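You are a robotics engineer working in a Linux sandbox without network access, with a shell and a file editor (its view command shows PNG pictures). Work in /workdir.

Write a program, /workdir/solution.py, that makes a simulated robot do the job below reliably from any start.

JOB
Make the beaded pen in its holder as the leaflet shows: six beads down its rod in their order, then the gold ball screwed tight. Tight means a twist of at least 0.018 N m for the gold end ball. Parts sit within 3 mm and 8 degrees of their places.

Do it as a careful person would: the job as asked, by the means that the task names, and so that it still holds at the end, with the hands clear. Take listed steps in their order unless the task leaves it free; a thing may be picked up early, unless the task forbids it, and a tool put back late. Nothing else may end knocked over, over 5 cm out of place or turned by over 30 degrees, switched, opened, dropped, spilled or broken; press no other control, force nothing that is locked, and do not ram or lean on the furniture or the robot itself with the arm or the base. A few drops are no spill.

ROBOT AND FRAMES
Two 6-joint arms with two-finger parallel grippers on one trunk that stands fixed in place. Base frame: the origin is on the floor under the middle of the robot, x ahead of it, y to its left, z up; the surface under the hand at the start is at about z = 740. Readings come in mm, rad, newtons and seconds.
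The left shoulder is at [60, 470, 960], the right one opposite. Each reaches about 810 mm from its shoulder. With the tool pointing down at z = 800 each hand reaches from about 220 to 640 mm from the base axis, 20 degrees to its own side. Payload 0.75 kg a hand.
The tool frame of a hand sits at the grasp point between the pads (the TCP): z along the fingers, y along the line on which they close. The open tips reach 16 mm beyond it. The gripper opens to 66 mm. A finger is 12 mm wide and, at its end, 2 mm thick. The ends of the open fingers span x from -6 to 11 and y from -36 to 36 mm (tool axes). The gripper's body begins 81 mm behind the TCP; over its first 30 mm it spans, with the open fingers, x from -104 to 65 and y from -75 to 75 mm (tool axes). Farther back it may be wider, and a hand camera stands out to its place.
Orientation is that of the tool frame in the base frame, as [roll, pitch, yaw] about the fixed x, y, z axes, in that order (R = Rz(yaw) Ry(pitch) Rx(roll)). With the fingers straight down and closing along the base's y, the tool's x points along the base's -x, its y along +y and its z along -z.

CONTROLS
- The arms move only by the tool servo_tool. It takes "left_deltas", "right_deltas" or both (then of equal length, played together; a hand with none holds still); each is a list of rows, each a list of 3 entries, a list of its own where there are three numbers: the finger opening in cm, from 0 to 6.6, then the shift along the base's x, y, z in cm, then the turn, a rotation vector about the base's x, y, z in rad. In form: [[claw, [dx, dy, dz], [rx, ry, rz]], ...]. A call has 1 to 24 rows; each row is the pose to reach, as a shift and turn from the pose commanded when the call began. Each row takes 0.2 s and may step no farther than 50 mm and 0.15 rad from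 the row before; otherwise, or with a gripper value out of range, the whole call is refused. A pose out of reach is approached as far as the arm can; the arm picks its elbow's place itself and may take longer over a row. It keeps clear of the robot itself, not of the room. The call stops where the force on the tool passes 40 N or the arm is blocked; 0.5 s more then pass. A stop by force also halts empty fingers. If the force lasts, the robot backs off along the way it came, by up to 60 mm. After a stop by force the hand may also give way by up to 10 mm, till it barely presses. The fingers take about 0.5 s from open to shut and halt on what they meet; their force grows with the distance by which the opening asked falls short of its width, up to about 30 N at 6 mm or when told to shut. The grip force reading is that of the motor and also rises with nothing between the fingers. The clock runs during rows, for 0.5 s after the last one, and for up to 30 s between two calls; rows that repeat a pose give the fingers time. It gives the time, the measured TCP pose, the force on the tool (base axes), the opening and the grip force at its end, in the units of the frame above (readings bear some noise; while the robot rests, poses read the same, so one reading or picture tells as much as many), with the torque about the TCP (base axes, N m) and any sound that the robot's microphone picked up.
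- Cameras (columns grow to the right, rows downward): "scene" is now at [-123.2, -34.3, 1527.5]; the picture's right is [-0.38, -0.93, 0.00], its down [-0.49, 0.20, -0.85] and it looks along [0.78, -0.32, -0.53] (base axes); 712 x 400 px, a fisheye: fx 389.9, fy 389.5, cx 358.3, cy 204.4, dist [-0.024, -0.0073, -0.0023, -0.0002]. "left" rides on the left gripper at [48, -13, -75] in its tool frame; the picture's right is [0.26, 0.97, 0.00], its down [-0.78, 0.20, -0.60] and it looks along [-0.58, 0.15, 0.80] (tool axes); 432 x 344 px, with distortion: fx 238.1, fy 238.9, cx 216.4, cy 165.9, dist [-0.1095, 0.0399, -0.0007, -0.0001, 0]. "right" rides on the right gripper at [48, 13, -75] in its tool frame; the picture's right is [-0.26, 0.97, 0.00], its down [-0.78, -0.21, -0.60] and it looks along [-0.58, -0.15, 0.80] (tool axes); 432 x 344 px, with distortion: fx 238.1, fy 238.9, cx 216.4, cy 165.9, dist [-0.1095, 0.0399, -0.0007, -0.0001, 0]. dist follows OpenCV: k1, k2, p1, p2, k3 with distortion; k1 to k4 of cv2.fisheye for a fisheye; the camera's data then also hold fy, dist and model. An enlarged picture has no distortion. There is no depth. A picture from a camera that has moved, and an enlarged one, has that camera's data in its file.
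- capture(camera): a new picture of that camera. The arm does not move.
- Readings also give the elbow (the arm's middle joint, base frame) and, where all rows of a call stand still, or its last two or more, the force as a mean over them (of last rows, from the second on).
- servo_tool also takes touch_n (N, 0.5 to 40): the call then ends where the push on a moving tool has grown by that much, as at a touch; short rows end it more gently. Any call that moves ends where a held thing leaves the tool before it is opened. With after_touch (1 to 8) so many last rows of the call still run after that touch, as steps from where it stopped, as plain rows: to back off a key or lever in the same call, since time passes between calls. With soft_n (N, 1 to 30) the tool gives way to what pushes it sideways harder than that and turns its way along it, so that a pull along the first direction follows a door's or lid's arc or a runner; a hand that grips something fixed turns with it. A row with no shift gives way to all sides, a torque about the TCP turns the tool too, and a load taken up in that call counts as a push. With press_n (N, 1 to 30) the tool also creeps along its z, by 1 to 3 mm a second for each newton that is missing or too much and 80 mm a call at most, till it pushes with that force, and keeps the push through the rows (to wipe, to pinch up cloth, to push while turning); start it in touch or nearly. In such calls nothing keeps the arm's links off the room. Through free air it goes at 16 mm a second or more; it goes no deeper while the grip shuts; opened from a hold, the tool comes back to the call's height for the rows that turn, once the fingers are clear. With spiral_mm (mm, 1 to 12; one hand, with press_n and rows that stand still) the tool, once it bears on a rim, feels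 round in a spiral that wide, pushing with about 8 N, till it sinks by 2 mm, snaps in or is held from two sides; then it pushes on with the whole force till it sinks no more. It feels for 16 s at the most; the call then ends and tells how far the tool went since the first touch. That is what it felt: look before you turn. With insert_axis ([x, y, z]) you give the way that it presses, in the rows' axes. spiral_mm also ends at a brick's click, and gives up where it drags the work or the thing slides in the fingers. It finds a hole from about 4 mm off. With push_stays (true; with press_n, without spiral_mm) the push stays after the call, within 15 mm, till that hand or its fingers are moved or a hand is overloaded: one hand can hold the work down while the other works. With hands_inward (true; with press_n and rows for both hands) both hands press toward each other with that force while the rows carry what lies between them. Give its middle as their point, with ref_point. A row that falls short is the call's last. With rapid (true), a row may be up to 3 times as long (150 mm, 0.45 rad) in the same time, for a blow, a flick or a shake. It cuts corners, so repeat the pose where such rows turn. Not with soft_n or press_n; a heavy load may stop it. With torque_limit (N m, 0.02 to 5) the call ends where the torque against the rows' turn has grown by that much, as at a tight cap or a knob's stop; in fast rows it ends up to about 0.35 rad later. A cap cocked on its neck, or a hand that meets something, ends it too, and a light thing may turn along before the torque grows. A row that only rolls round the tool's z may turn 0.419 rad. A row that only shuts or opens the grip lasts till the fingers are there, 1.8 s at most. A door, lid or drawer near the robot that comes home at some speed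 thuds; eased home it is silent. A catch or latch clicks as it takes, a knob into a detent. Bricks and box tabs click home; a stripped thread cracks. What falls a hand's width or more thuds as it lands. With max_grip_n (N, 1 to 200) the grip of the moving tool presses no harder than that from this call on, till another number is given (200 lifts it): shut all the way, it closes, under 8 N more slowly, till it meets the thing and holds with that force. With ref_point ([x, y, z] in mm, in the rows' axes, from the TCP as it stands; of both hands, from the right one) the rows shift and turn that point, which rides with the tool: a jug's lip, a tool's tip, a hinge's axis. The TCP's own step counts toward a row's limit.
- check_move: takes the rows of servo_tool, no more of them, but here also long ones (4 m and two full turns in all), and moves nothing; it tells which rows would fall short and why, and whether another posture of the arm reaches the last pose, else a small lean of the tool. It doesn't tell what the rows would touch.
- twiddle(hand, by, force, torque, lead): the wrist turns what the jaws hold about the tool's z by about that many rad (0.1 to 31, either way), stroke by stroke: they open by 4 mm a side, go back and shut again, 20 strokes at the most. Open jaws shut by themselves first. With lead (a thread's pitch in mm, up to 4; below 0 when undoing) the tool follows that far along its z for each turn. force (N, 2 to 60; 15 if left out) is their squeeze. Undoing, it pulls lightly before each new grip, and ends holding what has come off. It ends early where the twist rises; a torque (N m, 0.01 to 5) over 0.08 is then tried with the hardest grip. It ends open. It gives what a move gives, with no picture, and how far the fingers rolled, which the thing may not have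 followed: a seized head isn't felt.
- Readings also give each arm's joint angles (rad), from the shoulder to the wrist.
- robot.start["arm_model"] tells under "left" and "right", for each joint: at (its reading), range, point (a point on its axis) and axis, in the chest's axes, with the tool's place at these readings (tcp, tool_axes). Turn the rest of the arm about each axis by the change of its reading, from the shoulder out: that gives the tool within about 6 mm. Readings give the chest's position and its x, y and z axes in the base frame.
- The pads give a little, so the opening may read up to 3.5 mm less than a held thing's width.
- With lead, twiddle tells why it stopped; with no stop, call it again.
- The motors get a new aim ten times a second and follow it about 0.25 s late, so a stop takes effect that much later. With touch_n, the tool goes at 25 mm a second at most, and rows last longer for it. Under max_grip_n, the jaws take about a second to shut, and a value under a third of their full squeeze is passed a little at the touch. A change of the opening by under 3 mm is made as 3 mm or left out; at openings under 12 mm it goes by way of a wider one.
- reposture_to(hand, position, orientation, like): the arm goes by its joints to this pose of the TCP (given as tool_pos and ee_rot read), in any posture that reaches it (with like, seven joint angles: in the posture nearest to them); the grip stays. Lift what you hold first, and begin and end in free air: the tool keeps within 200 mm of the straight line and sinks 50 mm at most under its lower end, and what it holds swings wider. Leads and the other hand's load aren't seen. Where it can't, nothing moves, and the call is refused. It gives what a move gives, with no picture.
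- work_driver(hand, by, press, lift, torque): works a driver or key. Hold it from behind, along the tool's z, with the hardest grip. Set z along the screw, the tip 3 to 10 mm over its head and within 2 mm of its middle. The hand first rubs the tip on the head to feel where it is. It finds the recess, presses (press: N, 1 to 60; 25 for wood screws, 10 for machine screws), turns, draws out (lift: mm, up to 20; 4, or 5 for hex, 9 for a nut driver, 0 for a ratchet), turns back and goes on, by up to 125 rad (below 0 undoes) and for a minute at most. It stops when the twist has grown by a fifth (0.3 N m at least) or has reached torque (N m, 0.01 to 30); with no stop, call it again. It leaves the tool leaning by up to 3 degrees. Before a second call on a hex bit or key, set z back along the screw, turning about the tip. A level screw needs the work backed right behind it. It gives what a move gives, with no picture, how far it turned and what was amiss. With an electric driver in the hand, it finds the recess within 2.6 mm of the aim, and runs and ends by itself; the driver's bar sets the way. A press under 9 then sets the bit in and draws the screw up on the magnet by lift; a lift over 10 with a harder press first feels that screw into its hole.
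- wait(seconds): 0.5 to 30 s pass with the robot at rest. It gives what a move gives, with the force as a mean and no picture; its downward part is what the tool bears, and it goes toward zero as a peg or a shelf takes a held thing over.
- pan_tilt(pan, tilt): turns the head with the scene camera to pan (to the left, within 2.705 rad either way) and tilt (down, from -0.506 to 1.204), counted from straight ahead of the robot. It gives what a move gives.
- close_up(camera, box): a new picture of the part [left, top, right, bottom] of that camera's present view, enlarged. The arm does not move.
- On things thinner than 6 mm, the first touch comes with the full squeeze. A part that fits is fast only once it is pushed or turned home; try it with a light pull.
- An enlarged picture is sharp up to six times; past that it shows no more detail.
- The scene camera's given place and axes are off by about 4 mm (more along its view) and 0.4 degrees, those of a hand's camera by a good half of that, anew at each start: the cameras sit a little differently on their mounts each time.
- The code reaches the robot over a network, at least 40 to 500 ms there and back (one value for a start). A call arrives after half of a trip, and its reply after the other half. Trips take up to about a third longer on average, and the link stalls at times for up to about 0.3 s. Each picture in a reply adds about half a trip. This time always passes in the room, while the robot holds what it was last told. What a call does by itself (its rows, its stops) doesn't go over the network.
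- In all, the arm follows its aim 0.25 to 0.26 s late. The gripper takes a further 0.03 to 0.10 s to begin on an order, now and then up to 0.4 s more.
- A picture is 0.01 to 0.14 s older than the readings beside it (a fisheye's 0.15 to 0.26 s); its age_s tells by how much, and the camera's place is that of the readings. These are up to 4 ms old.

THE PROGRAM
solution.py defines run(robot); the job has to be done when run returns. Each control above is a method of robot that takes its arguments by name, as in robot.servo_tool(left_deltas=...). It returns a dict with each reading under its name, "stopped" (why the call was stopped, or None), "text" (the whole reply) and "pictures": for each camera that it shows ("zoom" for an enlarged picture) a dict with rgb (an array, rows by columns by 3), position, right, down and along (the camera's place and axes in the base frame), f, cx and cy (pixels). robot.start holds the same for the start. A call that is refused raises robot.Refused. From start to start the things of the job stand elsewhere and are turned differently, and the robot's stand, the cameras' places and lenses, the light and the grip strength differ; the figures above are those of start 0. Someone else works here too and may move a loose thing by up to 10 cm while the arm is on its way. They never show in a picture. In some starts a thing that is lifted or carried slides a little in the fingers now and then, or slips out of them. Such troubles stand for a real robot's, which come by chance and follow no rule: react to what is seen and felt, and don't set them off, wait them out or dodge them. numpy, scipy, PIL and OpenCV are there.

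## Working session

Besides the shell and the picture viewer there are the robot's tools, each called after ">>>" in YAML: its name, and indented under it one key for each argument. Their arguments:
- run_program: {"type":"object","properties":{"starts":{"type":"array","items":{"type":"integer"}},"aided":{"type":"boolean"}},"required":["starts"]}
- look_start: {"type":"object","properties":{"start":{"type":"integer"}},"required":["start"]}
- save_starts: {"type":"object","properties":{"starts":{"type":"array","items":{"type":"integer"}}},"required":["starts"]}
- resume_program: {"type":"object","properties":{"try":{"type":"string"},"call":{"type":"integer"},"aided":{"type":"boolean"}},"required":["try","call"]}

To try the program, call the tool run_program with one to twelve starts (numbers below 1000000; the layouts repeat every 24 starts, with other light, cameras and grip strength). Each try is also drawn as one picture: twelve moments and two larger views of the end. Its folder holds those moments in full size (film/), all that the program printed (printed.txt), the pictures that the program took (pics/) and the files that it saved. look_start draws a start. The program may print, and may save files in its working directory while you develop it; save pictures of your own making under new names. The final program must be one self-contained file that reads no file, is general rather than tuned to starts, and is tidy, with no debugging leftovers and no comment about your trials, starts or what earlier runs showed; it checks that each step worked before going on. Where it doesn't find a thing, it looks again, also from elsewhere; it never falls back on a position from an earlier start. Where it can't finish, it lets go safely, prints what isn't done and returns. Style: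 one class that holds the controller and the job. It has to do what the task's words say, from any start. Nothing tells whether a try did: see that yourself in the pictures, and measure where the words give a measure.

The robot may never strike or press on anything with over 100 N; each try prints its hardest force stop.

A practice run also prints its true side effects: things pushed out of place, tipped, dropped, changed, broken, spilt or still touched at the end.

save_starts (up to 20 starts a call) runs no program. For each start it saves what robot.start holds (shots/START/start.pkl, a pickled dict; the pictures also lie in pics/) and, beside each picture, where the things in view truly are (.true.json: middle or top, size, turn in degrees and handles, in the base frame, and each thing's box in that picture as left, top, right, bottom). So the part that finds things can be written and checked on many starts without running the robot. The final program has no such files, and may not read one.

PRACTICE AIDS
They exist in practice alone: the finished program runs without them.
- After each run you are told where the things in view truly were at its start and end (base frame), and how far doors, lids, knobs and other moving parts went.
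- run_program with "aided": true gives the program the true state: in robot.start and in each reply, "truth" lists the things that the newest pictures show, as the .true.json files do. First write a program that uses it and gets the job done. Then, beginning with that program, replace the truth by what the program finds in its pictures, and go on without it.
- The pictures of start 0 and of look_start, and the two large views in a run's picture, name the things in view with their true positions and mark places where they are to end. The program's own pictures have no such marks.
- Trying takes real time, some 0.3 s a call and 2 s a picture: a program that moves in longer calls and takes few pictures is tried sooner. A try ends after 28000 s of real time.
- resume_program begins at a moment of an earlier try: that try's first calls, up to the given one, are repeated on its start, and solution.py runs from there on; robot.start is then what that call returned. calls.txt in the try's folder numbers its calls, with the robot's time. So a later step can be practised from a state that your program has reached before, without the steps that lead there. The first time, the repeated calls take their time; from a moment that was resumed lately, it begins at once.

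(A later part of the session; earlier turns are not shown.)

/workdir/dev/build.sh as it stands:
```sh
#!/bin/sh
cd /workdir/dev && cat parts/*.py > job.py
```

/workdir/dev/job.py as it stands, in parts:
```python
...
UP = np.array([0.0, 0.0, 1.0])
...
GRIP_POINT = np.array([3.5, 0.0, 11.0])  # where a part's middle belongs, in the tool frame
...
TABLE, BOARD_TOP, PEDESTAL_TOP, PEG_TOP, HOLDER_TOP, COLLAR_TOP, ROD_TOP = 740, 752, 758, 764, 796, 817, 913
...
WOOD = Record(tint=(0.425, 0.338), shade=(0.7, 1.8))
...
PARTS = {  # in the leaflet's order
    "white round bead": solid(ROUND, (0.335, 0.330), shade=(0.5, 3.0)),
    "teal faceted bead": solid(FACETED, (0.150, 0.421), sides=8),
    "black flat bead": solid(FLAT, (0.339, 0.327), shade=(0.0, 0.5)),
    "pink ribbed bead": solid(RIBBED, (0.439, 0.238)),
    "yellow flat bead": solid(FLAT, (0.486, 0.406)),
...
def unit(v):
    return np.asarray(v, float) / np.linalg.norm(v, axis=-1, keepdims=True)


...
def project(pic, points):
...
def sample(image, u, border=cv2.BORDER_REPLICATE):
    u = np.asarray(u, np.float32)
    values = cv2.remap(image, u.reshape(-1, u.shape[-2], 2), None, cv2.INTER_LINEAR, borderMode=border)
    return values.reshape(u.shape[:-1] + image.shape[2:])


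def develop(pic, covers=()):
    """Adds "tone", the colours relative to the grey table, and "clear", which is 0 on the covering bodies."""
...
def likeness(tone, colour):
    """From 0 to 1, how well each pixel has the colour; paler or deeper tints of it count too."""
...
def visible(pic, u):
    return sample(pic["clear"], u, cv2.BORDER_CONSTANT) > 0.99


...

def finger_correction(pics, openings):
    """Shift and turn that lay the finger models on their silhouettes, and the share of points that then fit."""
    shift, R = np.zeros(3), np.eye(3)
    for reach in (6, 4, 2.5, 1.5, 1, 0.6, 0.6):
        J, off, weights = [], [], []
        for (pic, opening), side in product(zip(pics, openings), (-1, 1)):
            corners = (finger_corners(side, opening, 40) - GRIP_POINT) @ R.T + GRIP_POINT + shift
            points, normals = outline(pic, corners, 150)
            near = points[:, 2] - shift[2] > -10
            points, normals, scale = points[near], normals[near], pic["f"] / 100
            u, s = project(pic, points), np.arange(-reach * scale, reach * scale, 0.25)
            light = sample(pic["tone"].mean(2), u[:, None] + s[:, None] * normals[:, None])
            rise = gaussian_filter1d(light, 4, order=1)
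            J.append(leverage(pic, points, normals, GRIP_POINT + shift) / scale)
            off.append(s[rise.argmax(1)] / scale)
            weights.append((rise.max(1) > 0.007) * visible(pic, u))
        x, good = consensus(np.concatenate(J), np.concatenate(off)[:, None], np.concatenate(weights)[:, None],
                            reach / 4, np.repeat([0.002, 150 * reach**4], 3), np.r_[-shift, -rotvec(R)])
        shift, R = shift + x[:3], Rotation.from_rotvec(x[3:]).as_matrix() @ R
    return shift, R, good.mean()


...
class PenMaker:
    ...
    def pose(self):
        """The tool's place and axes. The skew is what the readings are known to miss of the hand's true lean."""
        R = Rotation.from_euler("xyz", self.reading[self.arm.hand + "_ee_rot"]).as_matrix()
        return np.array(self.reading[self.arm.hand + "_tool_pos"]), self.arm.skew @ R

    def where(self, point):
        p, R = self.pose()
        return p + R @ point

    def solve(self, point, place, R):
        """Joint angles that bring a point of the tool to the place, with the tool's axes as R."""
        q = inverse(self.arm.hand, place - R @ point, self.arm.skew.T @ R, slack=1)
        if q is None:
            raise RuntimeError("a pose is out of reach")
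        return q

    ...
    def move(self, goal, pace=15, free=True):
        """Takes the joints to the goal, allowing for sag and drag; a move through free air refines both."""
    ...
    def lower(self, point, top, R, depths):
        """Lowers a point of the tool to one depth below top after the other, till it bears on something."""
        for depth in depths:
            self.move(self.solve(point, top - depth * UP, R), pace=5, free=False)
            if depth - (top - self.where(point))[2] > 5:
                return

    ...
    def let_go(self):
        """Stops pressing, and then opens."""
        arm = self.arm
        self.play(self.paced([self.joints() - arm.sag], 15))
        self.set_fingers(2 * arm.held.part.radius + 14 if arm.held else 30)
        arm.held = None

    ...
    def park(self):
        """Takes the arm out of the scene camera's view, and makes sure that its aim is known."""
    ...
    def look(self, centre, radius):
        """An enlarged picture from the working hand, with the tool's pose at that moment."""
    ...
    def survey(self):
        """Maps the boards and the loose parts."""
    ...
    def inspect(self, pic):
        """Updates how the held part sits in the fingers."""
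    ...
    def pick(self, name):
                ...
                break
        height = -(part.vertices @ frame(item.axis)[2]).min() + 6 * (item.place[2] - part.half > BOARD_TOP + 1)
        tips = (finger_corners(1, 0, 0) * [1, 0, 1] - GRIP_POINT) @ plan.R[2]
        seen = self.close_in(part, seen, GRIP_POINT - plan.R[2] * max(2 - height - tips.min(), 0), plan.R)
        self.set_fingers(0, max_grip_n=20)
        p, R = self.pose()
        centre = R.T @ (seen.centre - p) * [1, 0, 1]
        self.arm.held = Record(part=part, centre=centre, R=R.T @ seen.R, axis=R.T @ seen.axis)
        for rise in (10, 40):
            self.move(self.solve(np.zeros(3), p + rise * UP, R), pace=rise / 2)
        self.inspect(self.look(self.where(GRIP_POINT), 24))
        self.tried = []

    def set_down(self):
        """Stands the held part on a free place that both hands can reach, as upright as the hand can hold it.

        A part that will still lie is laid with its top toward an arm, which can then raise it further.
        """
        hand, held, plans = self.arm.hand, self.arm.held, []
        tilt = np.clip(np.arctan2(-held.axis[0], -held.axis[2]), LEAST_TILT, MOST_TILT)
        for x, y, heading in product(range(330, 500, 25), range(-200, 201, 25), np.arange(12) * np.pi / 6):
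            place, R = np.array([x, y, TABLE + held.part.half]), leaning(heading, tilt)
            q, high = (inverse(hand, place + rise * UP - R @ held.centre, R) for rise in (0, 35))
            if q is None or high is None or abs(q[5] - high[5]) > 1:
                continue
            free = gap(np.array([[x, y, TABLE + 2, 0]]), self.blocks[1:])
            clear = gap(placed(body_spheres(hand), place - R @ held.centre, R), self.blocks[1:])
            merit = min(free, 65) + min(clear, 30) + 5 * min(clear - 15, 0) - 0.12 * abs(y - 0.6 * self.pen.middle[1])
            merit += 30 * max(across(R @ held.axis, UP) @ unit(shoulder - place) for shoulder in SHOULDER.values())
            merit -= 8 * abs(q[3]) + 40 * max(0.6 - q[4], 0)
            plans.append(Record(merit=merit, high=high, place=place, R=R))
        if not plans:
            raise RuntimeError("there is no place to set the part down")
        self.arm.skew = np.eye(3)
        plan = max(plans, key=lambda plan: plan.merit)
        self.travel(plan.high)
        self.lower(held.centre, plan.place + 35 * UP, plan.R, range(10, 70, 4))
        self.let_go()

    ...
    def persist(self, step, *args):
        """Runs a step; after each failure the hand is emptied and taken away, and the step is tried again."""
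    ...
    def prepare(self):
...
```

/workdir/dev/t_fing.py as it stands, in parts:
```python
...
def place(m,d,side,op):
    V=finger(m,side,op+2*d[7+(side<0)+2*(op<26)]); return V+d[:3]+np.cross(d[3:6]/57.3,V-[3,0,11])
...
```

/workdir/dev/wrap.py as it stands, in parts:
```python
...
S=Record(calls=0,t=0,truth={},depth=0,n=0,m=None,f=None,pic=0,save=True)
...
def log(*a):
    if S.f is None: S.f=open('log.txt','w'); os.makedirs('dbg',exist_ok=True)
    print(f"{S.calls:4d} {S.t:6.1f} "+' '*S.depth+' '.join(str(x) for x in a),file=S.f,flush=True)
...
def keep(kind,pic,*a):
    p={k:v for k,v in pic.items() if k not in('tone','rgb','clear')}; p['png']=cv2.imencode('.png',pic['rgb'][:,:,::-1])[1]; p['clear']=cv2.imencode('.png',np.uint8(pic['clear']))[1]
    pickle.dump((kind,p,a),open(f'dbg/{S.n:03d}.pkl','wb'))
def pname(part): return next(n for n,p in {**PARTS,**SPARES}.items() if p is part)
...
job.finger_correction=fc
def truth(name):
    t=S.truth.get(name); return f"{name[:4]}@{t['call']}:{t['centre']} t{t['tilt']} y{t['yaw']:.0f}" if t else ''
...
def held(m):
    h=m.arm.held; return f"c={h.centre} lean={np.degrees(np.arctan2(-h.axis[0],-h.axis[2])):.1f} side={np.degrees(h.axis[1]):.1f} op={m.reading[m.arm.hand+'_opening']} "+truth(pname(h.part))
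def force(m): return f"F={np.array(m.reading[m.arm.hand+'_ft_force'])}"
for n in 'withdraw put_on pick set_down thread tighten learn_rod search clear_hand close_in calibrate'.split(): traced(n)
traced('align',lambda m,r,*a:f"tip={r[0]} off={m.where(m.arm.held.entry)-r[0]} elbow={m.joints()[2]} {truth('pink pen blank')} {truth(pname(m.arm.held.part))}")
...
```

View /tmp/m.png

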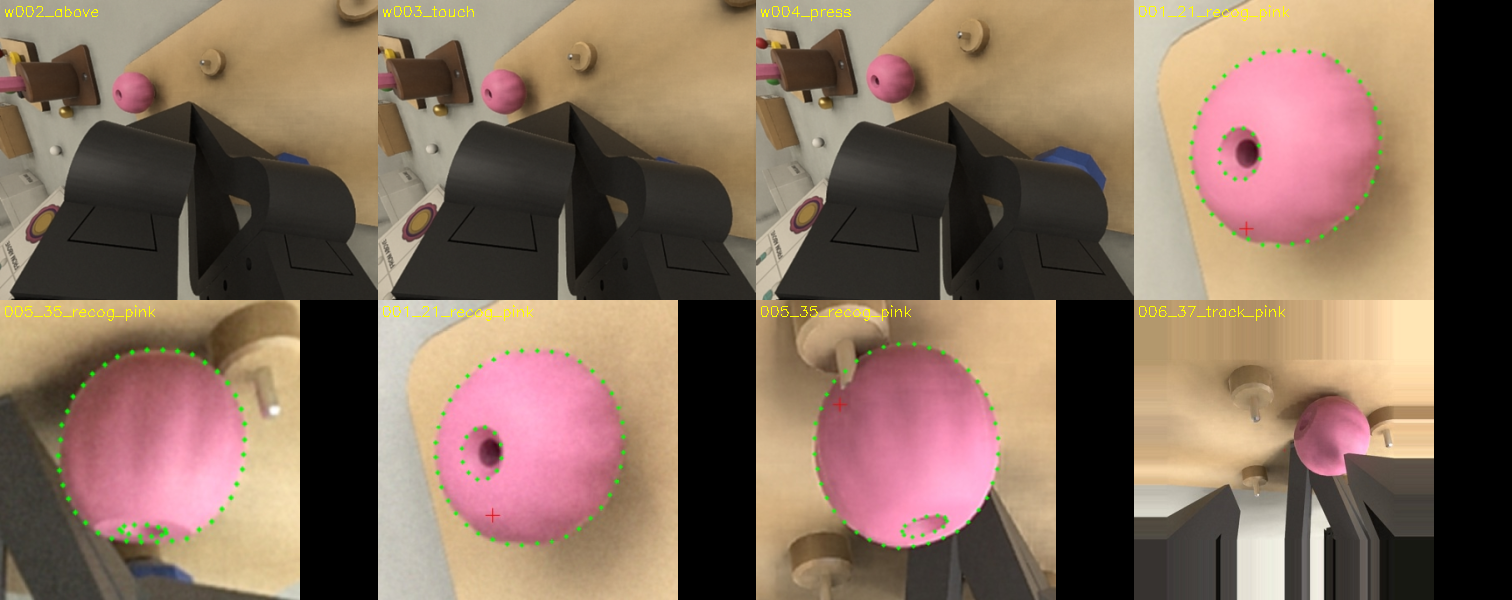

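```bash
cd /workdir
cat dev/replay.py | head -30; cat > dev/t_along.py <<'E'
import sys,glob,pickle; sys.path.insert(0,'/workdir/dev')
from job import *
def load(f):
    kind,p,a=pickle.load(open(f,'rb')); p=dict(p); p['rgb']=cv2.imdecode(p['png'],1)[:,:,::-1]; clear=cv2.imdecode(p['clear'],0).astype(np.float32)
    return kind,dict(develop(p),clear=clear),a
def along(before,after,centre,part,span=45):
    x, y = np.meshgrid(*[np.arange(-span, span+1.0)] * 2)
    places, maps = centre + np.dstack([x, y, np.full_like(x, -part.half - 6)]), []
    shift = after["tool"][0] - before["tool"][0]
    for pic, spots, middle in ((before, places, centre), (after, places, centre + shift), (after, places + shift, centre + shift)):
        u = project(pic, spots)
        beside = np.linalg.norm(np.cross(unit(spots - pic["position"]), middle - pic["position"]), axis=2)
        maps.append(np.where(visible(pic, u) & (beside > part.radius + 3), sample(likeness(pic["tone"], WOOD), u), np.nan))
    d=np.abs(np.array(maps[1:])-maps[0]); ok=~np.isnan(d.sum(0))
    return (d[:,ok]>.4).sum(1),ok.sum(),maps
if __name__=='__main__':
    rows=[]
    for d in sorted(glob.glob('runs/036_*'))+sorted(glob.glob('runs/038_*')):
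        W=[(a[0],p) for k,p,a in map(load,sorted(glob.glob(d+'/dbg/*.pkl'))) if k=='wide']
        ups=[i for i,(t,p) in enumerate(W) if t.startswith('up')]
        if len(ups)<2: continue
        b,a=W[ups[0]-1][1],W[ups[1]][1]
        c=b['tool'][0]+b['tool'][1]@(GRIP_POINT if d.endswith('036_start22') else [7,0,-4])
        r=along(b,a,c,PARTS['pink ribbed bead']); print(d,(a['tool'][0]-b['tool'][0]).round(),r[:2])
        rows.append(np.vstack([np.nan_to_num(m,nan=.4) for m in r[2]]))
    cv2.imwrite('/tmp/m.png',cv2.resize(np.uint8(255*np.hstack(rows)),None,fx=2,fy=2))
E
python3 dev/t_along.py
```

```text
"""load pictures that wrap.py kept"""
import sys,pickle,glob; sys.path.insert(0,'/workdir/dev')
import numpy as np,cv2
import job
from job import *
np.set_printoptions(linewidth=200,precision=2,suppress=True)
def load(run,n):
    kind,p,a=pickle.load(open(f'/workdir/runs/{run}/dbg/{n:03d}.pkl' if isinstance(n,int) else n,'rb'))
    p['rgb']=cv2.imdecode(p.pop('png'),1)[:,:,::-1].copy(); clear=cv2.imdecode(p.pop('clear'),0).astype(np.float32)
    q=develop(p)
    # same white as in the run
    rgb=cv2.GaussianBlur(p['rgb'].astype(np.float32),(0,0),0.7)+2
    some=rgb[::4,::4][cv2.dilate(clear,np.ones((7,7)))[::4,::4]>0]
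    grey=some[(np.ptp(some,axis=1)<0.13*some.sum(1))&(some.sum(1)>210)]
    white=np.median(grey,0) if len(grey)>100 else np.float32([140,133,118])
    q['tone']=rgb/white; q['clear']=clear; q['white']=white
    return kind,q,a
def pt(u,k): return tuple(np.round((np.asarray(u)+.5)*k-.5).astype(int))
def overlay(p,part,fits,c,r=18,size=480,gamma=.85):
    k=3; im=cv2.resize((255*np.clip(p['rgb']/np.percentile(p['rgb'],99.5),0,1)**gamma).astype(np.uint8),None,fx=k,fy=k,interpolation=cv2.INTER_CUBIC)
    for f,col in zip(fits,((0,255,0),(255,0,0),(0,0,255))):
        if f is None: continue
        for u in project(p,outline(p,f.centre+part.vertices@f.R.T,60)[0]): cv2.circle(im,pt(u,k),2,col,-1)
        ax=f.R[:,2]*np.sign(f.R[:,2]@(p['position']-f.centre))
        for u in project(p,mouth(part,f.centre,ax)): cv2.circle(im,pt(u,k),2,col,-1)
    s=int(k*r*p['f']/((c-p['position'])@p['along'])); im=cv2.getRectSubPix(im,(2*s,2*s),tuple(float(x) for x in project(p,c)*k))
    return cv2.resize(im,(size,size),interpolation=cv2.INTER_AREA)[:,:,::-1].copy()
runs/036_start118 [-13.  -4.  13.] (array([1219,  285]), np.int64(3163))
runs/036_start22 [-3.  2. 14.] (array([2368,  113]), np.int64(5321))
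runs/036_start46 [-7. -4. 14.] (array([782, 279]), np.int64(3895))
runs/036_start94 [-9.  1. 10.] (array([1072,  654]), np.int64(3302))
runs/038_start142 [ 5. 18.  5.] (array([51,  0]), np.int64(2075))
runs/038_start166 [-4.  6. 13.] (array([1073,  803]), np.int64(3774))
runs/038_start190 [-4.  1. 20.] (array([714, 365]), np.int64(3470))
runs/038_start46 [-6. -4. 20.] (array([1175,  340]), np.int64(3982))
runs/038_start94 [-12.  -2.  13.] (array([999, 236]), np.int64(3060))
```

View /tmp/m.png

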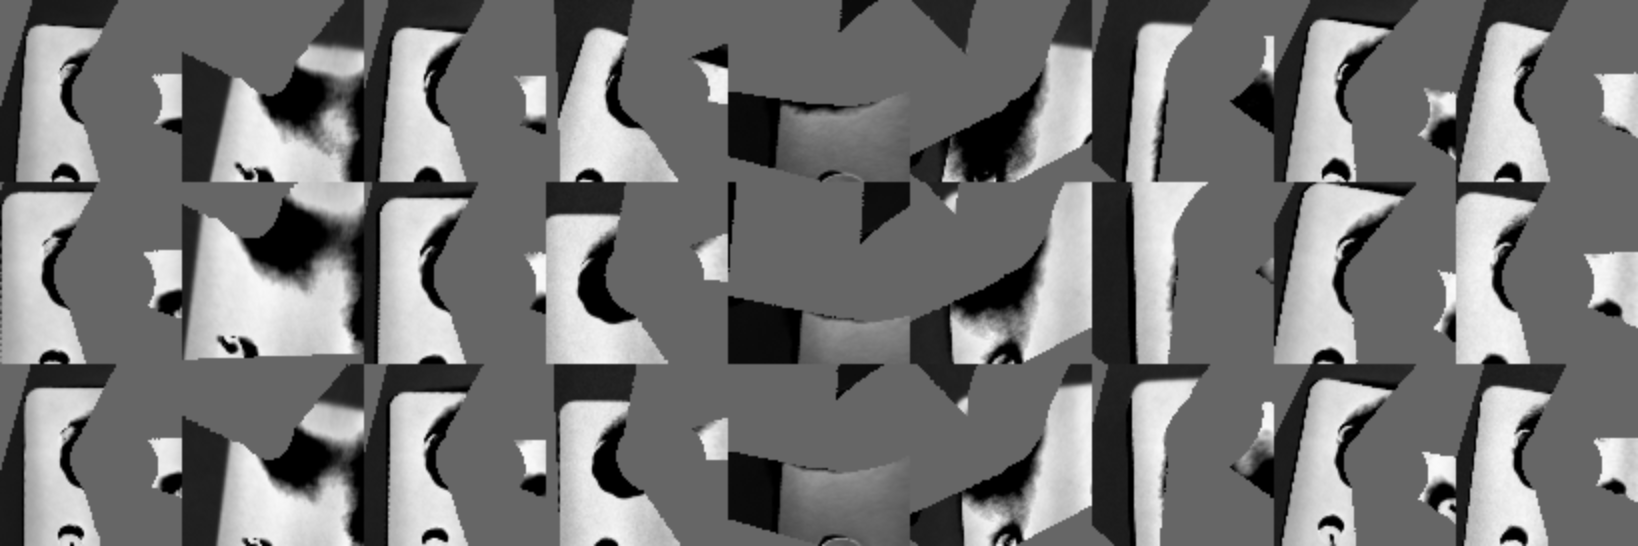

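```bash
cd /workdir && python3 - <<'E'
s=open('dev/parts/2_vision.py').read()
new='''def board_misfits(before, after, held):
    """How many mm2 round a lifted part disagree with its board having stayed, and with it having come along."""
    first, last = (p + R @ held.centre for p, R in (before["tool"], after["tool"]))
    x, y = np.meshgrid(*[np.arange(-45.0, 46)] * 2)
    board, hues = np.dstack([x, y, np.full_like(x, BOARD_TOP - PEDESTAL_TOP - held.part.half)]), []
    for pic, centre, places in ((before, first, first + board), (after, last, first + board), (after, last, last + board)):
        u = project(pic, places)
        tone = sample(pic["tone"], u)
        beside = np.linalg.norm(np.cross(unit(places - pic["position"]), centre - pic["position"]), axis=2)
        seen = visible(pic, u) & (beside > held.part.radius + 3) & (tone.mean(2) > 0.35)
        hues.append(np.where(seen, (tone[..., 0] - tone[..., 2]) / tone.sum(2), np.nan))
    change = np.abs(np.array(hues[1:]) - hues[0])
    return (change[:, np.isfinite(change.sum(0))] > 0.08).sum(1)


def finger_correction('''
s=s.replace('def finger_correction(',new,1)
open('dev/parts/2_vision.py','w').write(s)
s=open('dev/parts/3_job.py').read()
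old=s[s.index("        for rise in (10, 40):\n"):s.index("    def set_down(self):")]
new='''        self.lift(on_board=item.place[2] - part.half > TABLE + 1)
        self.inspect(self.look(self.where(GRIP_POINT), 24))
        self.tried = []

    def lift(self, on_board):
        """Lifts the held part. If its board comes along, it is jammed on a peg, and is put back.

        The open fingers then bear on the board round it while it works loose.
        """
        p, R = self.pose()
        before = on_board and self.look(self.where(GRIP_POINT), 70)
        for rise in (10, 40):
            self.move(self.solve(np.zeros(3), p + rise * UP, R), pace=rise / 2)
        if on_board:
            stayed, followed = board_misfits(before, self.look(self.where(GRIP_POINT), 70), self.arm.held)
            if stayed > 1.5 * followed + 150:
                self.lower(np.zeros(3), p, R, (-10, 0, 4))
                self.let_go()
                self.lower(np.zeros(3), p, R, range(6, 30, 3))
                self.reading = self.robot.wait(seconds=30)
                raise RuntimeError("the part was jammed on a peg")

'''
s=s.replace(old,new)
open('dev/parts/3_job.py','w').write(s)
s=open('dev/wrap.py').read()
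s=s.replace("def truth(name):",'''_bm=job.board_misfits
def bm(a,b,h):
    r=_bm(a,b,h)
    for p in (a,b): S.n+=1; keep('board',p,pname(h.part),h.centre); cv2.imwrite(f'dbg/w{S.n:03d}_board.png',p['rgb'][:,:,::-1])
    log('BOARD',f'#{S.n}',pname(h.part)[:4],r,b['tool'][0]-a['tool'][0]); return r
job.board_misfits=bm
def truth(name):''',1).replace("'withdraw put_on","'lift withdraw put_on")
open('dev/wrap.py','w').write(s)
E
sh dev/build.sh; awk 'length>120' dev/job.py
cat > /tmp/t.py <<'E'
import sys,glob; sys.path.insert(0,'/workdir/dev')
from replay import *
for d in sorted(glob.glob('runs/036_*'))+sorted(glob.glob('runs/038_*')):
    W=[(a[0],p) for k,p,a in (load(d[5:],int(f[-7:-4])) for f in sorted(glob.glob(d+'/dbg/*.pkl'))) if k=='wide']
    ups=[i for i,(t,p) in enumerate(W) if t.startswith('up')]
    if len(ups)<2: continue
    b,a=W[ups[0]-1][1],W[ups[1]][1]
    print(d,board_misfits(b,a,Record(part=PARTS['pink ribbed bead'],centre=GRIP_POINT if d.endswith('036_start22') else np.array([7,0,-4]))))
E
python3 /tmp/t.py
cat > solution.py <<'E'
import sys; sys.path.insert(0,'/workdir/dev')
import wrap, numpy as np
def run(robot):
    def go(m):
        m.prepare()
        pink=m.items.get('pink ribbed bead')
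        names=['pink ribbed bead'] if pink and np.linalg.norm(pink.place[:2]-[495,113])<20 else ['black flat bead','yellow flat bead']
        for name in names:
            m.persist(m.fit,name); m.done.append(name)
        m.park(); m.survey()
    wrap.go(robot,go)
E
```

```text
    for pic, centre, places in ((before, first, first + board), (after, last, first + board), (after, last, last + board)):
runs/036_start118 [768 117]
runs/036_start22 [1265   49]
runs/036_start46 [564 118]
runs/036_start94 [362 326]
runs/038_start142 [261  10]
runs/038_start166 [471 424]
runs/038_start190 [526 206]
runs/038_start46 [862 137]
runs/038_start94 [554 113]
```

```bash
cd /workdir && python3 - <<'E'
s=open('dev/parts/2_vision.py').read()
s=s.replace('''    for pic, centre, places in ((before, first, first + board), (after, last, first + board), (after, last, last + board)):
        u = project(pic, places)
''','''    for pic, centre, anchor in ((before, first, first), (after, last, first), (after, last, last)):
        places = anchor + board
        u = project(pic, places)
''')
open('dev/parts/2_vision.py','w').write(s)
E
sh dev/build.sh; awk 'length>120' dev/job.py; python3 /tmp/t.py | head -2
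```

```text
runs/036_start118 [768 117]
runs/036_start22 [1265   49]
```

>>> run_program:
  starts: [22,46,70,94,118,142,20,21,23,97]
  aided: true

```text
start 22: the program ran to its end; ended at 194 s after 102 calls; force stops 0; side effects: none; picture: runs/040_start22/film.png
truly, at the start (base frame, mm): teal faceted bead middle [400.0, 269.0, 747.0], turned 72.0 degrees; black flat bead middle [478.0, -219.0, 763.0], turned -104.0 degrees; pink ribbed bead middle [495.0, 113.0, 770.0], turned 137.0 degrees; yellow flat bead middle [430.0, -179.0, 763.0], turned -104.0 degrees; purple round bead middle [480.0, 255.0, 748.0], turned -12.0 degrees; gold end ball middle [513.0, -80.0, 748.0], turned -61.0 degrees; red round bead middle [404.0, -284.0, 766.0], turned -104.0 degrees; green ribbed bead middle [465.0, -271.0, 769.0], turned -104.0 degrees; bead board middle [444.0, -238.0, 752.0], turned -104.0 degrees; pink pen blank middle [475.0, -40.0, 829.0], turned -90.0 degrees; brown supply box middle [560.0, -540.0, 767.0], turned -94.0 degrees; bead board middle [512.0, 166.0, 752.0], turned -79.0 degrees; blue faceted bead middle [534.0, 198.0, 765.0], turned -79.0 degrees
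truly, at the end (base frame, mm): white round bead middle [584.0, -184.0, 749.0], turned 129.0 degrees; teal faceted bead middle [400.0, 269.0, 747.0], turned 72.0 degrees; black flat bead middle [478.0, -219.0, 763.0], turned -104.0 degrees; pink ribbed bead middle [475.0, -40.0, 828.0], turned 123.0 degrees; yellow flat bead middle [430.0, -179.0, 763.0], turned -104.0 degrees; purple round bead middle [480.0, 255.0, 748.0], turned -12.0 degrees; gold end ball middle [513.0, -80.0, 748.0], turned -61.0 degrees; white supply box middle [550.0, 460.0, 767.0], turned -87.0 degrees; green ribbed bead middle [465.0, -271.0, 769.0], turned -104.0 degrees; red round bead middle [404.0, -284.0, 766.0], turned -104.0 degrees; brown supply box middle [560.0, -540.0, 767.0], turned -94.0 degrees; bead board middle [444.0, -238.0, 752.0], turned -104.0 degrees; blue faceted bead middle [535.0, 197.0, 765.0], turned -72.0 degrees
Setback: the part was jammed on a peg
calls 102 t 186 cpu 41

start 46: the program ran to its end; ended at 282 s after 131 calls; force stops 0; side effects: none; picture: runs/040_start46/film.png
truly, at the start (base frame, mm): white round bead middle [584.0, -184.0, 749.0], turned 129.0 degrees; teal faceted bead middle [400.0, 269.0, 747.0], turned 72.0 degrees; black flat bead middle [478.0, -219.0, 763.0], turned -104.0 degrees; pink ribbed bead middle [495.0, 113.0, 770.0], turned 137.0 degrees; yellow flat bead middle [430.0, -179.0, 763.0], turned -104.0 degrees; pink pen blank middle [475.0, -40.0, 829.0], turned -90.0 degrees; bead board middle [512.0, 166.0, 752.0], turned -79.0 degrees; red round bead middle [404.0, -284.0, 766.0], turned -104.0 degrees; blue faceted bead middle [534.0, 198.0, 765.0], turned -79.0 degrees; green ribbed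 bead middle [465.0, -271.0, 769.0], turned -104.0 degrees; bead board middle [444.0, -238.0, 752.0], turned -104.0 degrees
truly, at the end (base frame, mm): white round bead middle [584.0, -184.0, 749.0], turned 129.0 degrees; teal faceted bead middle [400.0, 269.0, 747.0], turned 72.0 degrees; black flat bead middle [478.0, -219.0, 763.0], turned -104.0 degrees; pink ribbed bead middle [475.0, -40.0, 828.0], turned -163.0 degrees; yellow flat bead middle [430.0, -179.0, 763.0], turned -104.0 degrees; gold end ball middle [513.0, -80.0, 748.0], turned -61.0 degrees; white supply box middle [550.0, 460.0, 767.0], turned -87.0 degrees; green ribbed bead middle [465.0, -271.0, 769.0], turned -104.0 degrees; red round bead middle [404.0, -284.0, 766.0], turned -104.0 degrees; brown supply box middle [560.0, -540.0, 767.0], turned -94.0 degrees; blue faceted bead middle [523.0, 200.0, 765.0], turned -45.0 degrees; bead board middle [444.0, -238.0, 752.0], turned -104.0 degrees
Setback: the part was jammed on a peg
Setback: the part was jammed on a peg
calls 131 t 273 cpu 48

start 70: the program ran to its end; ended at 274 s after 137 calls; force stops 0; side effects: none; picture: runs/040_start70/film.png
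truly, at the start (base frame, mm): white round bead middle [584.0, -184.0, 749.0], turned 129.0 degrees; teal faceted bead middle [400.0, 269.0, 747.0], turned 72.0 degrees; black flat bead middle [478.0, -219.0, 763.0], turned -104.0 degrees; pink ribbed bead middle [495.0, 113.0, 770.0], turned 137.0 degrees; yellow flat bead middle [430.0, -179.0, 763.0], turned -104.0 degrees; pink pen blank middle [475.0, -40.0, 829.0], turned -90.0 degrees; bead board middle [512.0, 166.0, 752.0], turned -79.0 degrees; blue faceted bead middle [534.0, 198.0, 765.0], turned -79.0 degrees; red round bead middle [404.0, -284.0, 766.0], turned -104.0 degrees; green ribbed bead middle [465.0, -271.0, 769.0], turned -104.0 degrees; bead board middle [444.0, -238.0, 752.0], turned -104.0 degrees
truly, at the end (base frame, mm): white round bead middle [584.0, -184.0, 749.0], turned 129.0 degrees; teal faceted bead middle [400.0, 269.0, 747.0], turned 72.0 degrees; black flat bead middle [478.0, -219.0, 763.0], turned -104.0 degrees; pink ribbed bead middle [475.0, -39.0, 828.0], turned -73.0 degrees; yellow flat bead middle [430.0, -179.0, 763.0], turned -104.0 degrees; gold end ball middle [513.0, -80.0, 748.0], turned -61.0 degrees; white supply box middle [550.0, 460.0, 767.0], turned -87.0 degrees; green ribbed bead middle [465.0, -271.0, 769.0], turned -104.0 degrees; red round bead middle [404.0, -284.0, 766.0], turned -104.0 degrees; brown supply box middle [560.0, -540.0, 767.0], turned -94.0 degrees; bead board middle [444.0, -238.0, 752.0], turned -104.0 degrees; blue faceted bead middle [540.0, 184.0, 765.0], turned -63.0 degrees
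Setback: the part was jammed on a peg
Setback: the part was jammed on a peg
calls 137 t 267 cpu 53

start 94: the program ran to its end; ended at 182 s after 106 calls; force stops 0; side effects: none; picture: runs/040_start94/film.png
truly, at the start (base frame, mm): teal faceted bead middle [400.0, 269.0, 747.0], turned 73.0 degrees; pink ribbed bead middle [495.0, 113.0, 770.0], turned 137.0 degrees; yellow flat bead middle [431.0, -179.0, 763.0], turned -104.0 degrees; pink pen blank middle [475.0, -40.0, 829.0], turned -90.0 degrees; bead board middle [512.0, 166.0, 752.0], turned -79.0 degrees; blue faceted bead middle [534.0, 198.0, 765.0], turned -79.0 degrees; red round bead middle [404.0, -284.0, 766.0], turned -104.0 degrees; green ribbed bead middle [465.0, -271.0, 769.0], turned -104.0 degrees; bead board middle [444.0, -238.0, 752.0], turned -104.0 degrees; brown supply box middle [560.0, -540.0, 767.0], turned -94.0 degrees
truly, at the end (base frame, mm): white round bead middle [584.0, -184.0, 749.0], turned 129.0 degrees; teal faceted bead middle [400.0, 269.0, 747.0], turned 73.0 degrees; black flat bead middle [478.0, -219.0, 763.0], turned -104.0 degrees; pink ribbed bead middle [475.0, -40.0, 828.0], turned -162.0 degrees; yellow flat bead middle [431.0, -179.0, 763.0], turned -104.0 degrees; gold end ball middle [513.0, -80.0, 748.0], turned -61.0 degrees; white supply box middle [550.0, 460.0, 767.0], turned -87.0 degrees; green ribbed bead middle [465.0, -271.0, 769.0], turned -104.0 degrees; red round bead middle [404.0, -284.0, 766.0], turned -104.0 degrees; brown supply box middle [560.0, -540.0, 767.0], turned -94.0 degrees; bead board middle [444.0, -238.0, 752.0], turned -104.0 degrees; blue faceted bead middle [534.0, 192.0, 766.0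], turned -76.0 degrees
Setback: the part was jammed on a peg
calls 106 t 175 cpu 44

start 118: the program ran to its end; ended at 195 s after 102 calls; force stops 0; side effects: none; picture: runs/040_start118/film.png
truly, at the start (base frame, mm): white round bead middle [584.0, -184.0, 749.0], turned 129.0 degrees; teal faceted bead middle [400.0, 269.0, 747.0], turned 72.0 degrees; black flat bead middle [478.0, -219.0, 763.0], turned -104.0 degrees; pink ribbed bead middle [495.0, 113.0, 770.0], turned 137.0 degrees; yellow flat bead middle [430.0, -179.0, 763.0], turned -104.0 degrees; gold end ball middle [513.0, -80.0, 748.0], turned -61.0 degrees; pink pen blank middle [475.0, -40.0, 829.0], turned -90.0 degrees; red round bead middle [404.0, -284.0, 766.0], turned -104.0 degrees; green ribbed bead middle [465.0, -271.0, 769.0], turned -104.0 degrees; bead board middle [444.0, -238.0, 752.0], turned -104.0 degrees; bead board middle [512.0, 166.0, 752.0], turned -79.0 degrees; blue faceted bead middle [534.0, 198.0, 765.0], turned -79.0 degrees
truly, at the end (base frame, mm): white round bead middle [584.0, -184.0, 749.0], turned 129.0 degrees; teal faceted bead middle [400.0, 269.0, 747.0], turned 72.0 degrees; black flat bead middle [478.0, -219.0, 763.0], turned -104.0 degrees; pink ribbed bead middle [475.0, -40.0, 828.0], turned 148.0 degrees; yellow flat bead middle [430.0, -179.0, 763.0], turned -104.0 degrees; gold end ball middle [513.0, -80.0, 748.0], turned -61.0 degrees; white supply box middle [550.0, 460.0, 767.0], turned -87.0 degrees; green ribbed bead middle [465.0, -271.0, 769.0], turned -104.0 degrees; red round bead middle [404.0, -284.0, 766.0], turned -104.0 degrees; brown supply box middle [560.0, -540.0, 767.0], turned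 -94.0 degrees; bead board middle [444.0, -238.0, 752.0], turned -104.0 degrees; blue faceted bead middle [544.0, 193.0, 765.0], turned -72.0 degrees
Setback: the part was jammed on a peg
calls 102 t 187 cpu 39

start 142: the program ran to its end; ended at 171 s after 98 calls; force stops 0; side effects: none; picture: runs/040_start142/film.png
truly, at the start (base frame, mm): white round bead middle [584.0, -184.0, 749.0], turned 129.0 degrees; teal faceted bead middle [400.0, 269.0, 747.0], turned 72.0 degrees; black flat bead middle [478.0, -219.0, 763.0], turned -104.0 degrees; pink ribbed bead middle [495.0, 113.0, 770.0], turned 137.0 degrees; yellow flat bead middle [430.0, -179.0, 763.0], turned -104.0 degrees; pink pen blank middle [475.0, -40.0, 829.0], turned -90.0 degrees; bead board middle [512.0, 166.0, 752.0], turned -79.0 degrees; blue faceted bead middle [534.0, 198.0, 765.0], turned -79.0 degrees; red round bead middle [404.0, -284.0, 766.0], turned -104.0 degrees; green ribbed bead middle [465.0, -271.0, 769.0], turned -104.0 degrees; bead board middle [444.0, -238.0, 752.0], turned -104.0 degrees
truly, at the end (base frame, mm): white round bead middle [584.0, -184.0, 749.0], turned 129.0 degrees; teal faceted bead middle [400.0, 269.0, 747.0], turned 72.0 degrees; black flat bead middle [478.0, -219.0, 763.0], turned -104.0 degrees; pink ribbed bead middle [475.0, -41.0, 828.0], turned 142.0 degrees; yellow flat bead middle [430.0, -179.0, 763.0], turned -104.0 degrees; gold end ball middle [513.0, -80.0, 748.0], turned -61.0 degrees; white supply box middle [550.0, 460.0, 767.0], turned -87.0 degrees; green ribbed bead middle [465.0, -271.0, 769.0], turned -104.0 degrees; red round bead middle [404.0, -284.0, 766.0], turned -104.0 degrees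; brown supply box middle [560.0, -540.0, 767.0], turned -94.0 degrees; bead board middle [444.0, -238.0, 752.0], turned -104.0 degrees; blue faceted bead middle [544.0, 186.0, 765.0], turned -72.0 degrees
Setback: the part was jammed on a peg
calls 98 t 165 cpu 37

start 20: the program ran to its end; ended at 358 s after 228 calls; force stops 0; side effects: none; picture: runs/040_start20/film.png
truly, at the start (base frame, mm): white round bead middle [358.0, 33.0, 748.0], turned -144.0 degrees; teal faceted bead middle [569.0, 26.0, 747.0], turned 49.0 degrees; black flat bead middle [493.0, -178.0, 763.0], turned -81.0 degrees; pink ribbed bead middle [365.0, -42.0, 751.0], turned 147.0 degrees; yellow flat bead middle [434.0, -160.0, 763.0], turned -81.0 degrees; purple round bead middle [597.0, 134.0, 748.0], turned 23.0 degrees; gold end ball middle [423.0, 157.0, 760.0], turned 16.0 degrees; blue faceted bead middle [473.0, 150.0, 765.0], turned -87.0 degrees; bead board middle [446.0, 122.0, 752.0], turned -87.0 degrees; pink pen blank middle [475.0, -40.0, 829.0], turned -90.0 degrees; red round bead middle [451.0, -267.0, 766.0], turned -81.0 degrees; green ribbed bead middle [502.0, -231.0, 769.0], turned -81.0 degrees; bead board middle [470.0, -209.0, 752.0], turned -81.0 degrees
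truly, at the end (base frame, mm): white round bead middle [358.0, 33.0, 748.0], turned -144.0 degrees; teal faceted bead middle [569.0, 26.0, 747.0], turned 49.0 degrees; black flat bead middle [475.0, -41.0, 822.0], turned -74.0 degrees; pink ribbed bead middle [365.0, -42.0, 751.0], turned 147.0 degrees; yellow flat bead middle [475.0, -41.0, 832.0], turned 154.0 degrees; purple round bead middle [597.0, 134.0, 748.0], turned 23.0 degrees; gold end ball middle [423.0, 157.0, 760.0], turned 16.0 degrees; white supply box middle [550.0, 460.0, 767.0], turned -87.0 degrees; red round bead middle [449.0, -268.0, 766.0], turned -80.0 degrees; brown supply box middle [560.0, -540.0, 767.0], turned -94.0 degrees; green ribbed bead middle [499.0, -232.0, 769.0], turned -80.0 degrees; bead board middle [467.0, -210.0, 752.0], turned -80.0 degrees; blue faceted bead middle [473.0, 150.0, 765.0], turned -87.0 degrees
Setback: the right arm stopped short: stopped in row 3 (right hand): the held thing left the tool; the commanded pose is now the measured one
calls 228 t 350 cpu 72

start 21: the program ran to its end; ended at 181 s after 142 calls; force stops 0; side effects: none; picture: runs/040_start21/film.png
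truly, at the start (base frame, mm): teal faceted bead middle [486.0, 116.0, 750.0], turned 78.0 degrees; black flat bead middle [538.0, -134.0, 763.0], turned -99.0 degrees; pink ribbed bead middle [607.0, 201.0, 751.0], turned -109.0 degrees; purple round bead middle [369.0, 209.0, 748.0], turned 168.0 degrees; gold end ball middle [362.0, 7.0, 748.0], turned 145.0 degrees; pink pen blank middle [475.0, 60.0, 829.0], turned -90.0 degrees; red round bead middle [470.0, -205.0, 766.0], turned -99.0 degrees; green ribbed bead middle [530.0, -187.0, 769.0], turned -99.0 degrees; bead board middle [506.0, -156.0, 752.0], turned -99.0 degrees; bead board middle [463.0, 251.0, 752.0], turned -82.0 degrees; blue faceted bead middle [487.0, 281.0, 765.0], turned -82.0 degrees; brown supply box middle [560.0, -440.0, 767.0], turned -94.0 degrees; leaflet middle [755.0, 31.0, 873.0], turned -102.0 degrees
truly, at the end (base frame, mm): white round bead middle [606.0, -84.0, 749.0], turned 100.0 degrees; teal faceted bead middle [486.0, 116.0, 750.0], turned 78.0 degrees; black flat bead middle [475.0, 60.0, 822.0], turned -16.0 degrees; pink ribbed bead middle [607.0, 201.0, 751.0], turned -109.0 degrees; yellow flat bead middle [475.0, 60.0, 832.0], turned -14.0 degrees; purple round bead middle [369.0, 209.0, 748.0], turned 168.0 degrees; gold end ball middle [362.0, 7.0, 748.0], turned 145.0 degrees; brown supply box middle [560.0, -440.0, 767.0], turned -94.0 degrees; white supply box middle [550.0, 560.0, 767.0], turned -87.0 degrees; red round bead middle [468.0, -207.0, 766.0], turned -99.0 degrees; bead board middle [463.0, 251.0, 752.0], turned -82.0 degrees; green ribbed bead middle [528.0, -190.0, 769.0], turned -100.0 degrees
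calls 142 t 175 cpu 50

start 23: the program ran to its end; ended at 151 s after 114 calls; force stops 0; side effects: none; picture: runs/040_start23/film.png
truly, at the start (base frame, mm): white round bead middle [418.0, 14.0, 748.0], turned 87.0 degrees; teal faceted bead middle [367.0, -221.0, 747.0], turned 151.0 degrees; black flat bead middle [583.0, -177.0, 763.0], turned -70.0 degrees; pink ribbed bead middle [581.0, 47.0, 751.0], turned 78.0 degrees; yellow flat bead middle [521.0, -170.0, 763.0], turned -70.0 degrees; purple round bead middle [565.0, -42.0, 748.0], turned 119.0 degrees; pink pen blank middle [475.0, -40.0, 829.0], turned -90.0 degrees; red round bead middle [558.0, -272.0, 766.0], turned -70.0 degrees; bead board middle [566.0, -212.0, 752.0], turned -70.0 degrees; blue faceted bead middle [475.0, 191.0, 765.0], turned -61.0 degrees; green ribbed bead middle [602.0, -227.0, 769.0], turned -70.0 degrees; bead board middle [464.0, 154.0, 752.0], turned -61.0 degrees
truly, at the end (base frame, mm): white round bead middle [418.0, 14.0, 748.0], turned 87.0 degrees; teal faceted bead middle [367.0, -221.0, 747.0], turned 151.0 degrees; black flat bead middle [475.0, -40.0, 822.0], turned -53.0 degrees; pink ribbed bead middle [581.0, 47.0, 751.0], turned 78.0 degrees; yellow flat bead middle [475.0, -40.0, 832.0], turned -72.0 degrees; purple round bead middle [565.0, -42.0, 748.0], turned 119.0 degrees; white supply box middle [550.0, 460.0, 767.0], turned -87.0 degrees; red round bead middle [555.0, -274.0, 766.0], turned -69.0 degrees; brown supply box middle [560.0, -540.0, 767.0], turned -94.0 degrees; green ribbed bead middle [598.0, -229.0, 769.0], turned -69.0 degrees; blue faceted bead middle [475.0, 191.0, 765.0], turned -61.0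 degrees; bead board middle [562.0, -213.0, 752.0], turned -69.0 degrees
calls 114 t 146 cpu 48

start 97: the program ran to its end; ended at 139 s after 111 calls; force stops 0; side effects: none; picture: runs/040_start97/film.png
truly, at the start (base frame, mm): white round bead middle [328.0, -77.0, 749.0], turned 128.0 degrees; black flat bead middle [453.0, 11.0, 763.0], turned -79.0 degrees; pink ribbed bead middle [618.0, 179.0, 751.0], turned -121.0 degrees; yellow flat bead middle [393.0, 27.0, 763.0], turned -79.0 degrees; purple round bead middle [417.0, 261.0, 748.0], turned 157.0 degrees; gold end ball middle [456.0, 342.0, 748.0], turned 30.0 degrees; red round bead middle [413.0, -79.0, 766.0], turned -79.0 degrees; blue faceted bead middle [553.0, 372.0, 765.0], turned -90.0 degrees; green ribbed bead middle [463.0, -42.0, 769.0], turned -79.0 degrees; bead board middle [525.0, 345.0, 752.0], turned -90.0 degrees; bead board middle [430.0, -21.0, 752.0], turned -79.0 degrees
truly, at the end (base frame, mm): white round bead middle [328.0, -77.0, 749.0], turned 128.0 degrees; teal faceted bead middle [575.0, 101.0, 747.0], turned -38.0 degrees; black flat bead middle [525.0, 159.0, 822.0], turned -62.0 degrees; pink ribbed bead middle [618.0, 179.0, 751.0], turned -121.0 degrees; yellow flat bead middle [524.0, 160.0, 832.0], turned -62.0 degrees; purple round bead middle [417.0, 261.0, 748.0], turned 157.0 degrees; gold end ball middle [456.0, 342.0, 748.0], turned 30.0 degrees; blue faceted bead middle [553.0, 372.0, 765.0], turned -90.0 degrees; bead board middle [525.0, 345.0, 752.0], turned -90.0 degrees; brown supply box middle [610.0, -340.0, 767.0], turned -94.0 degrees
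calls 111 t 135 cpu 45
```

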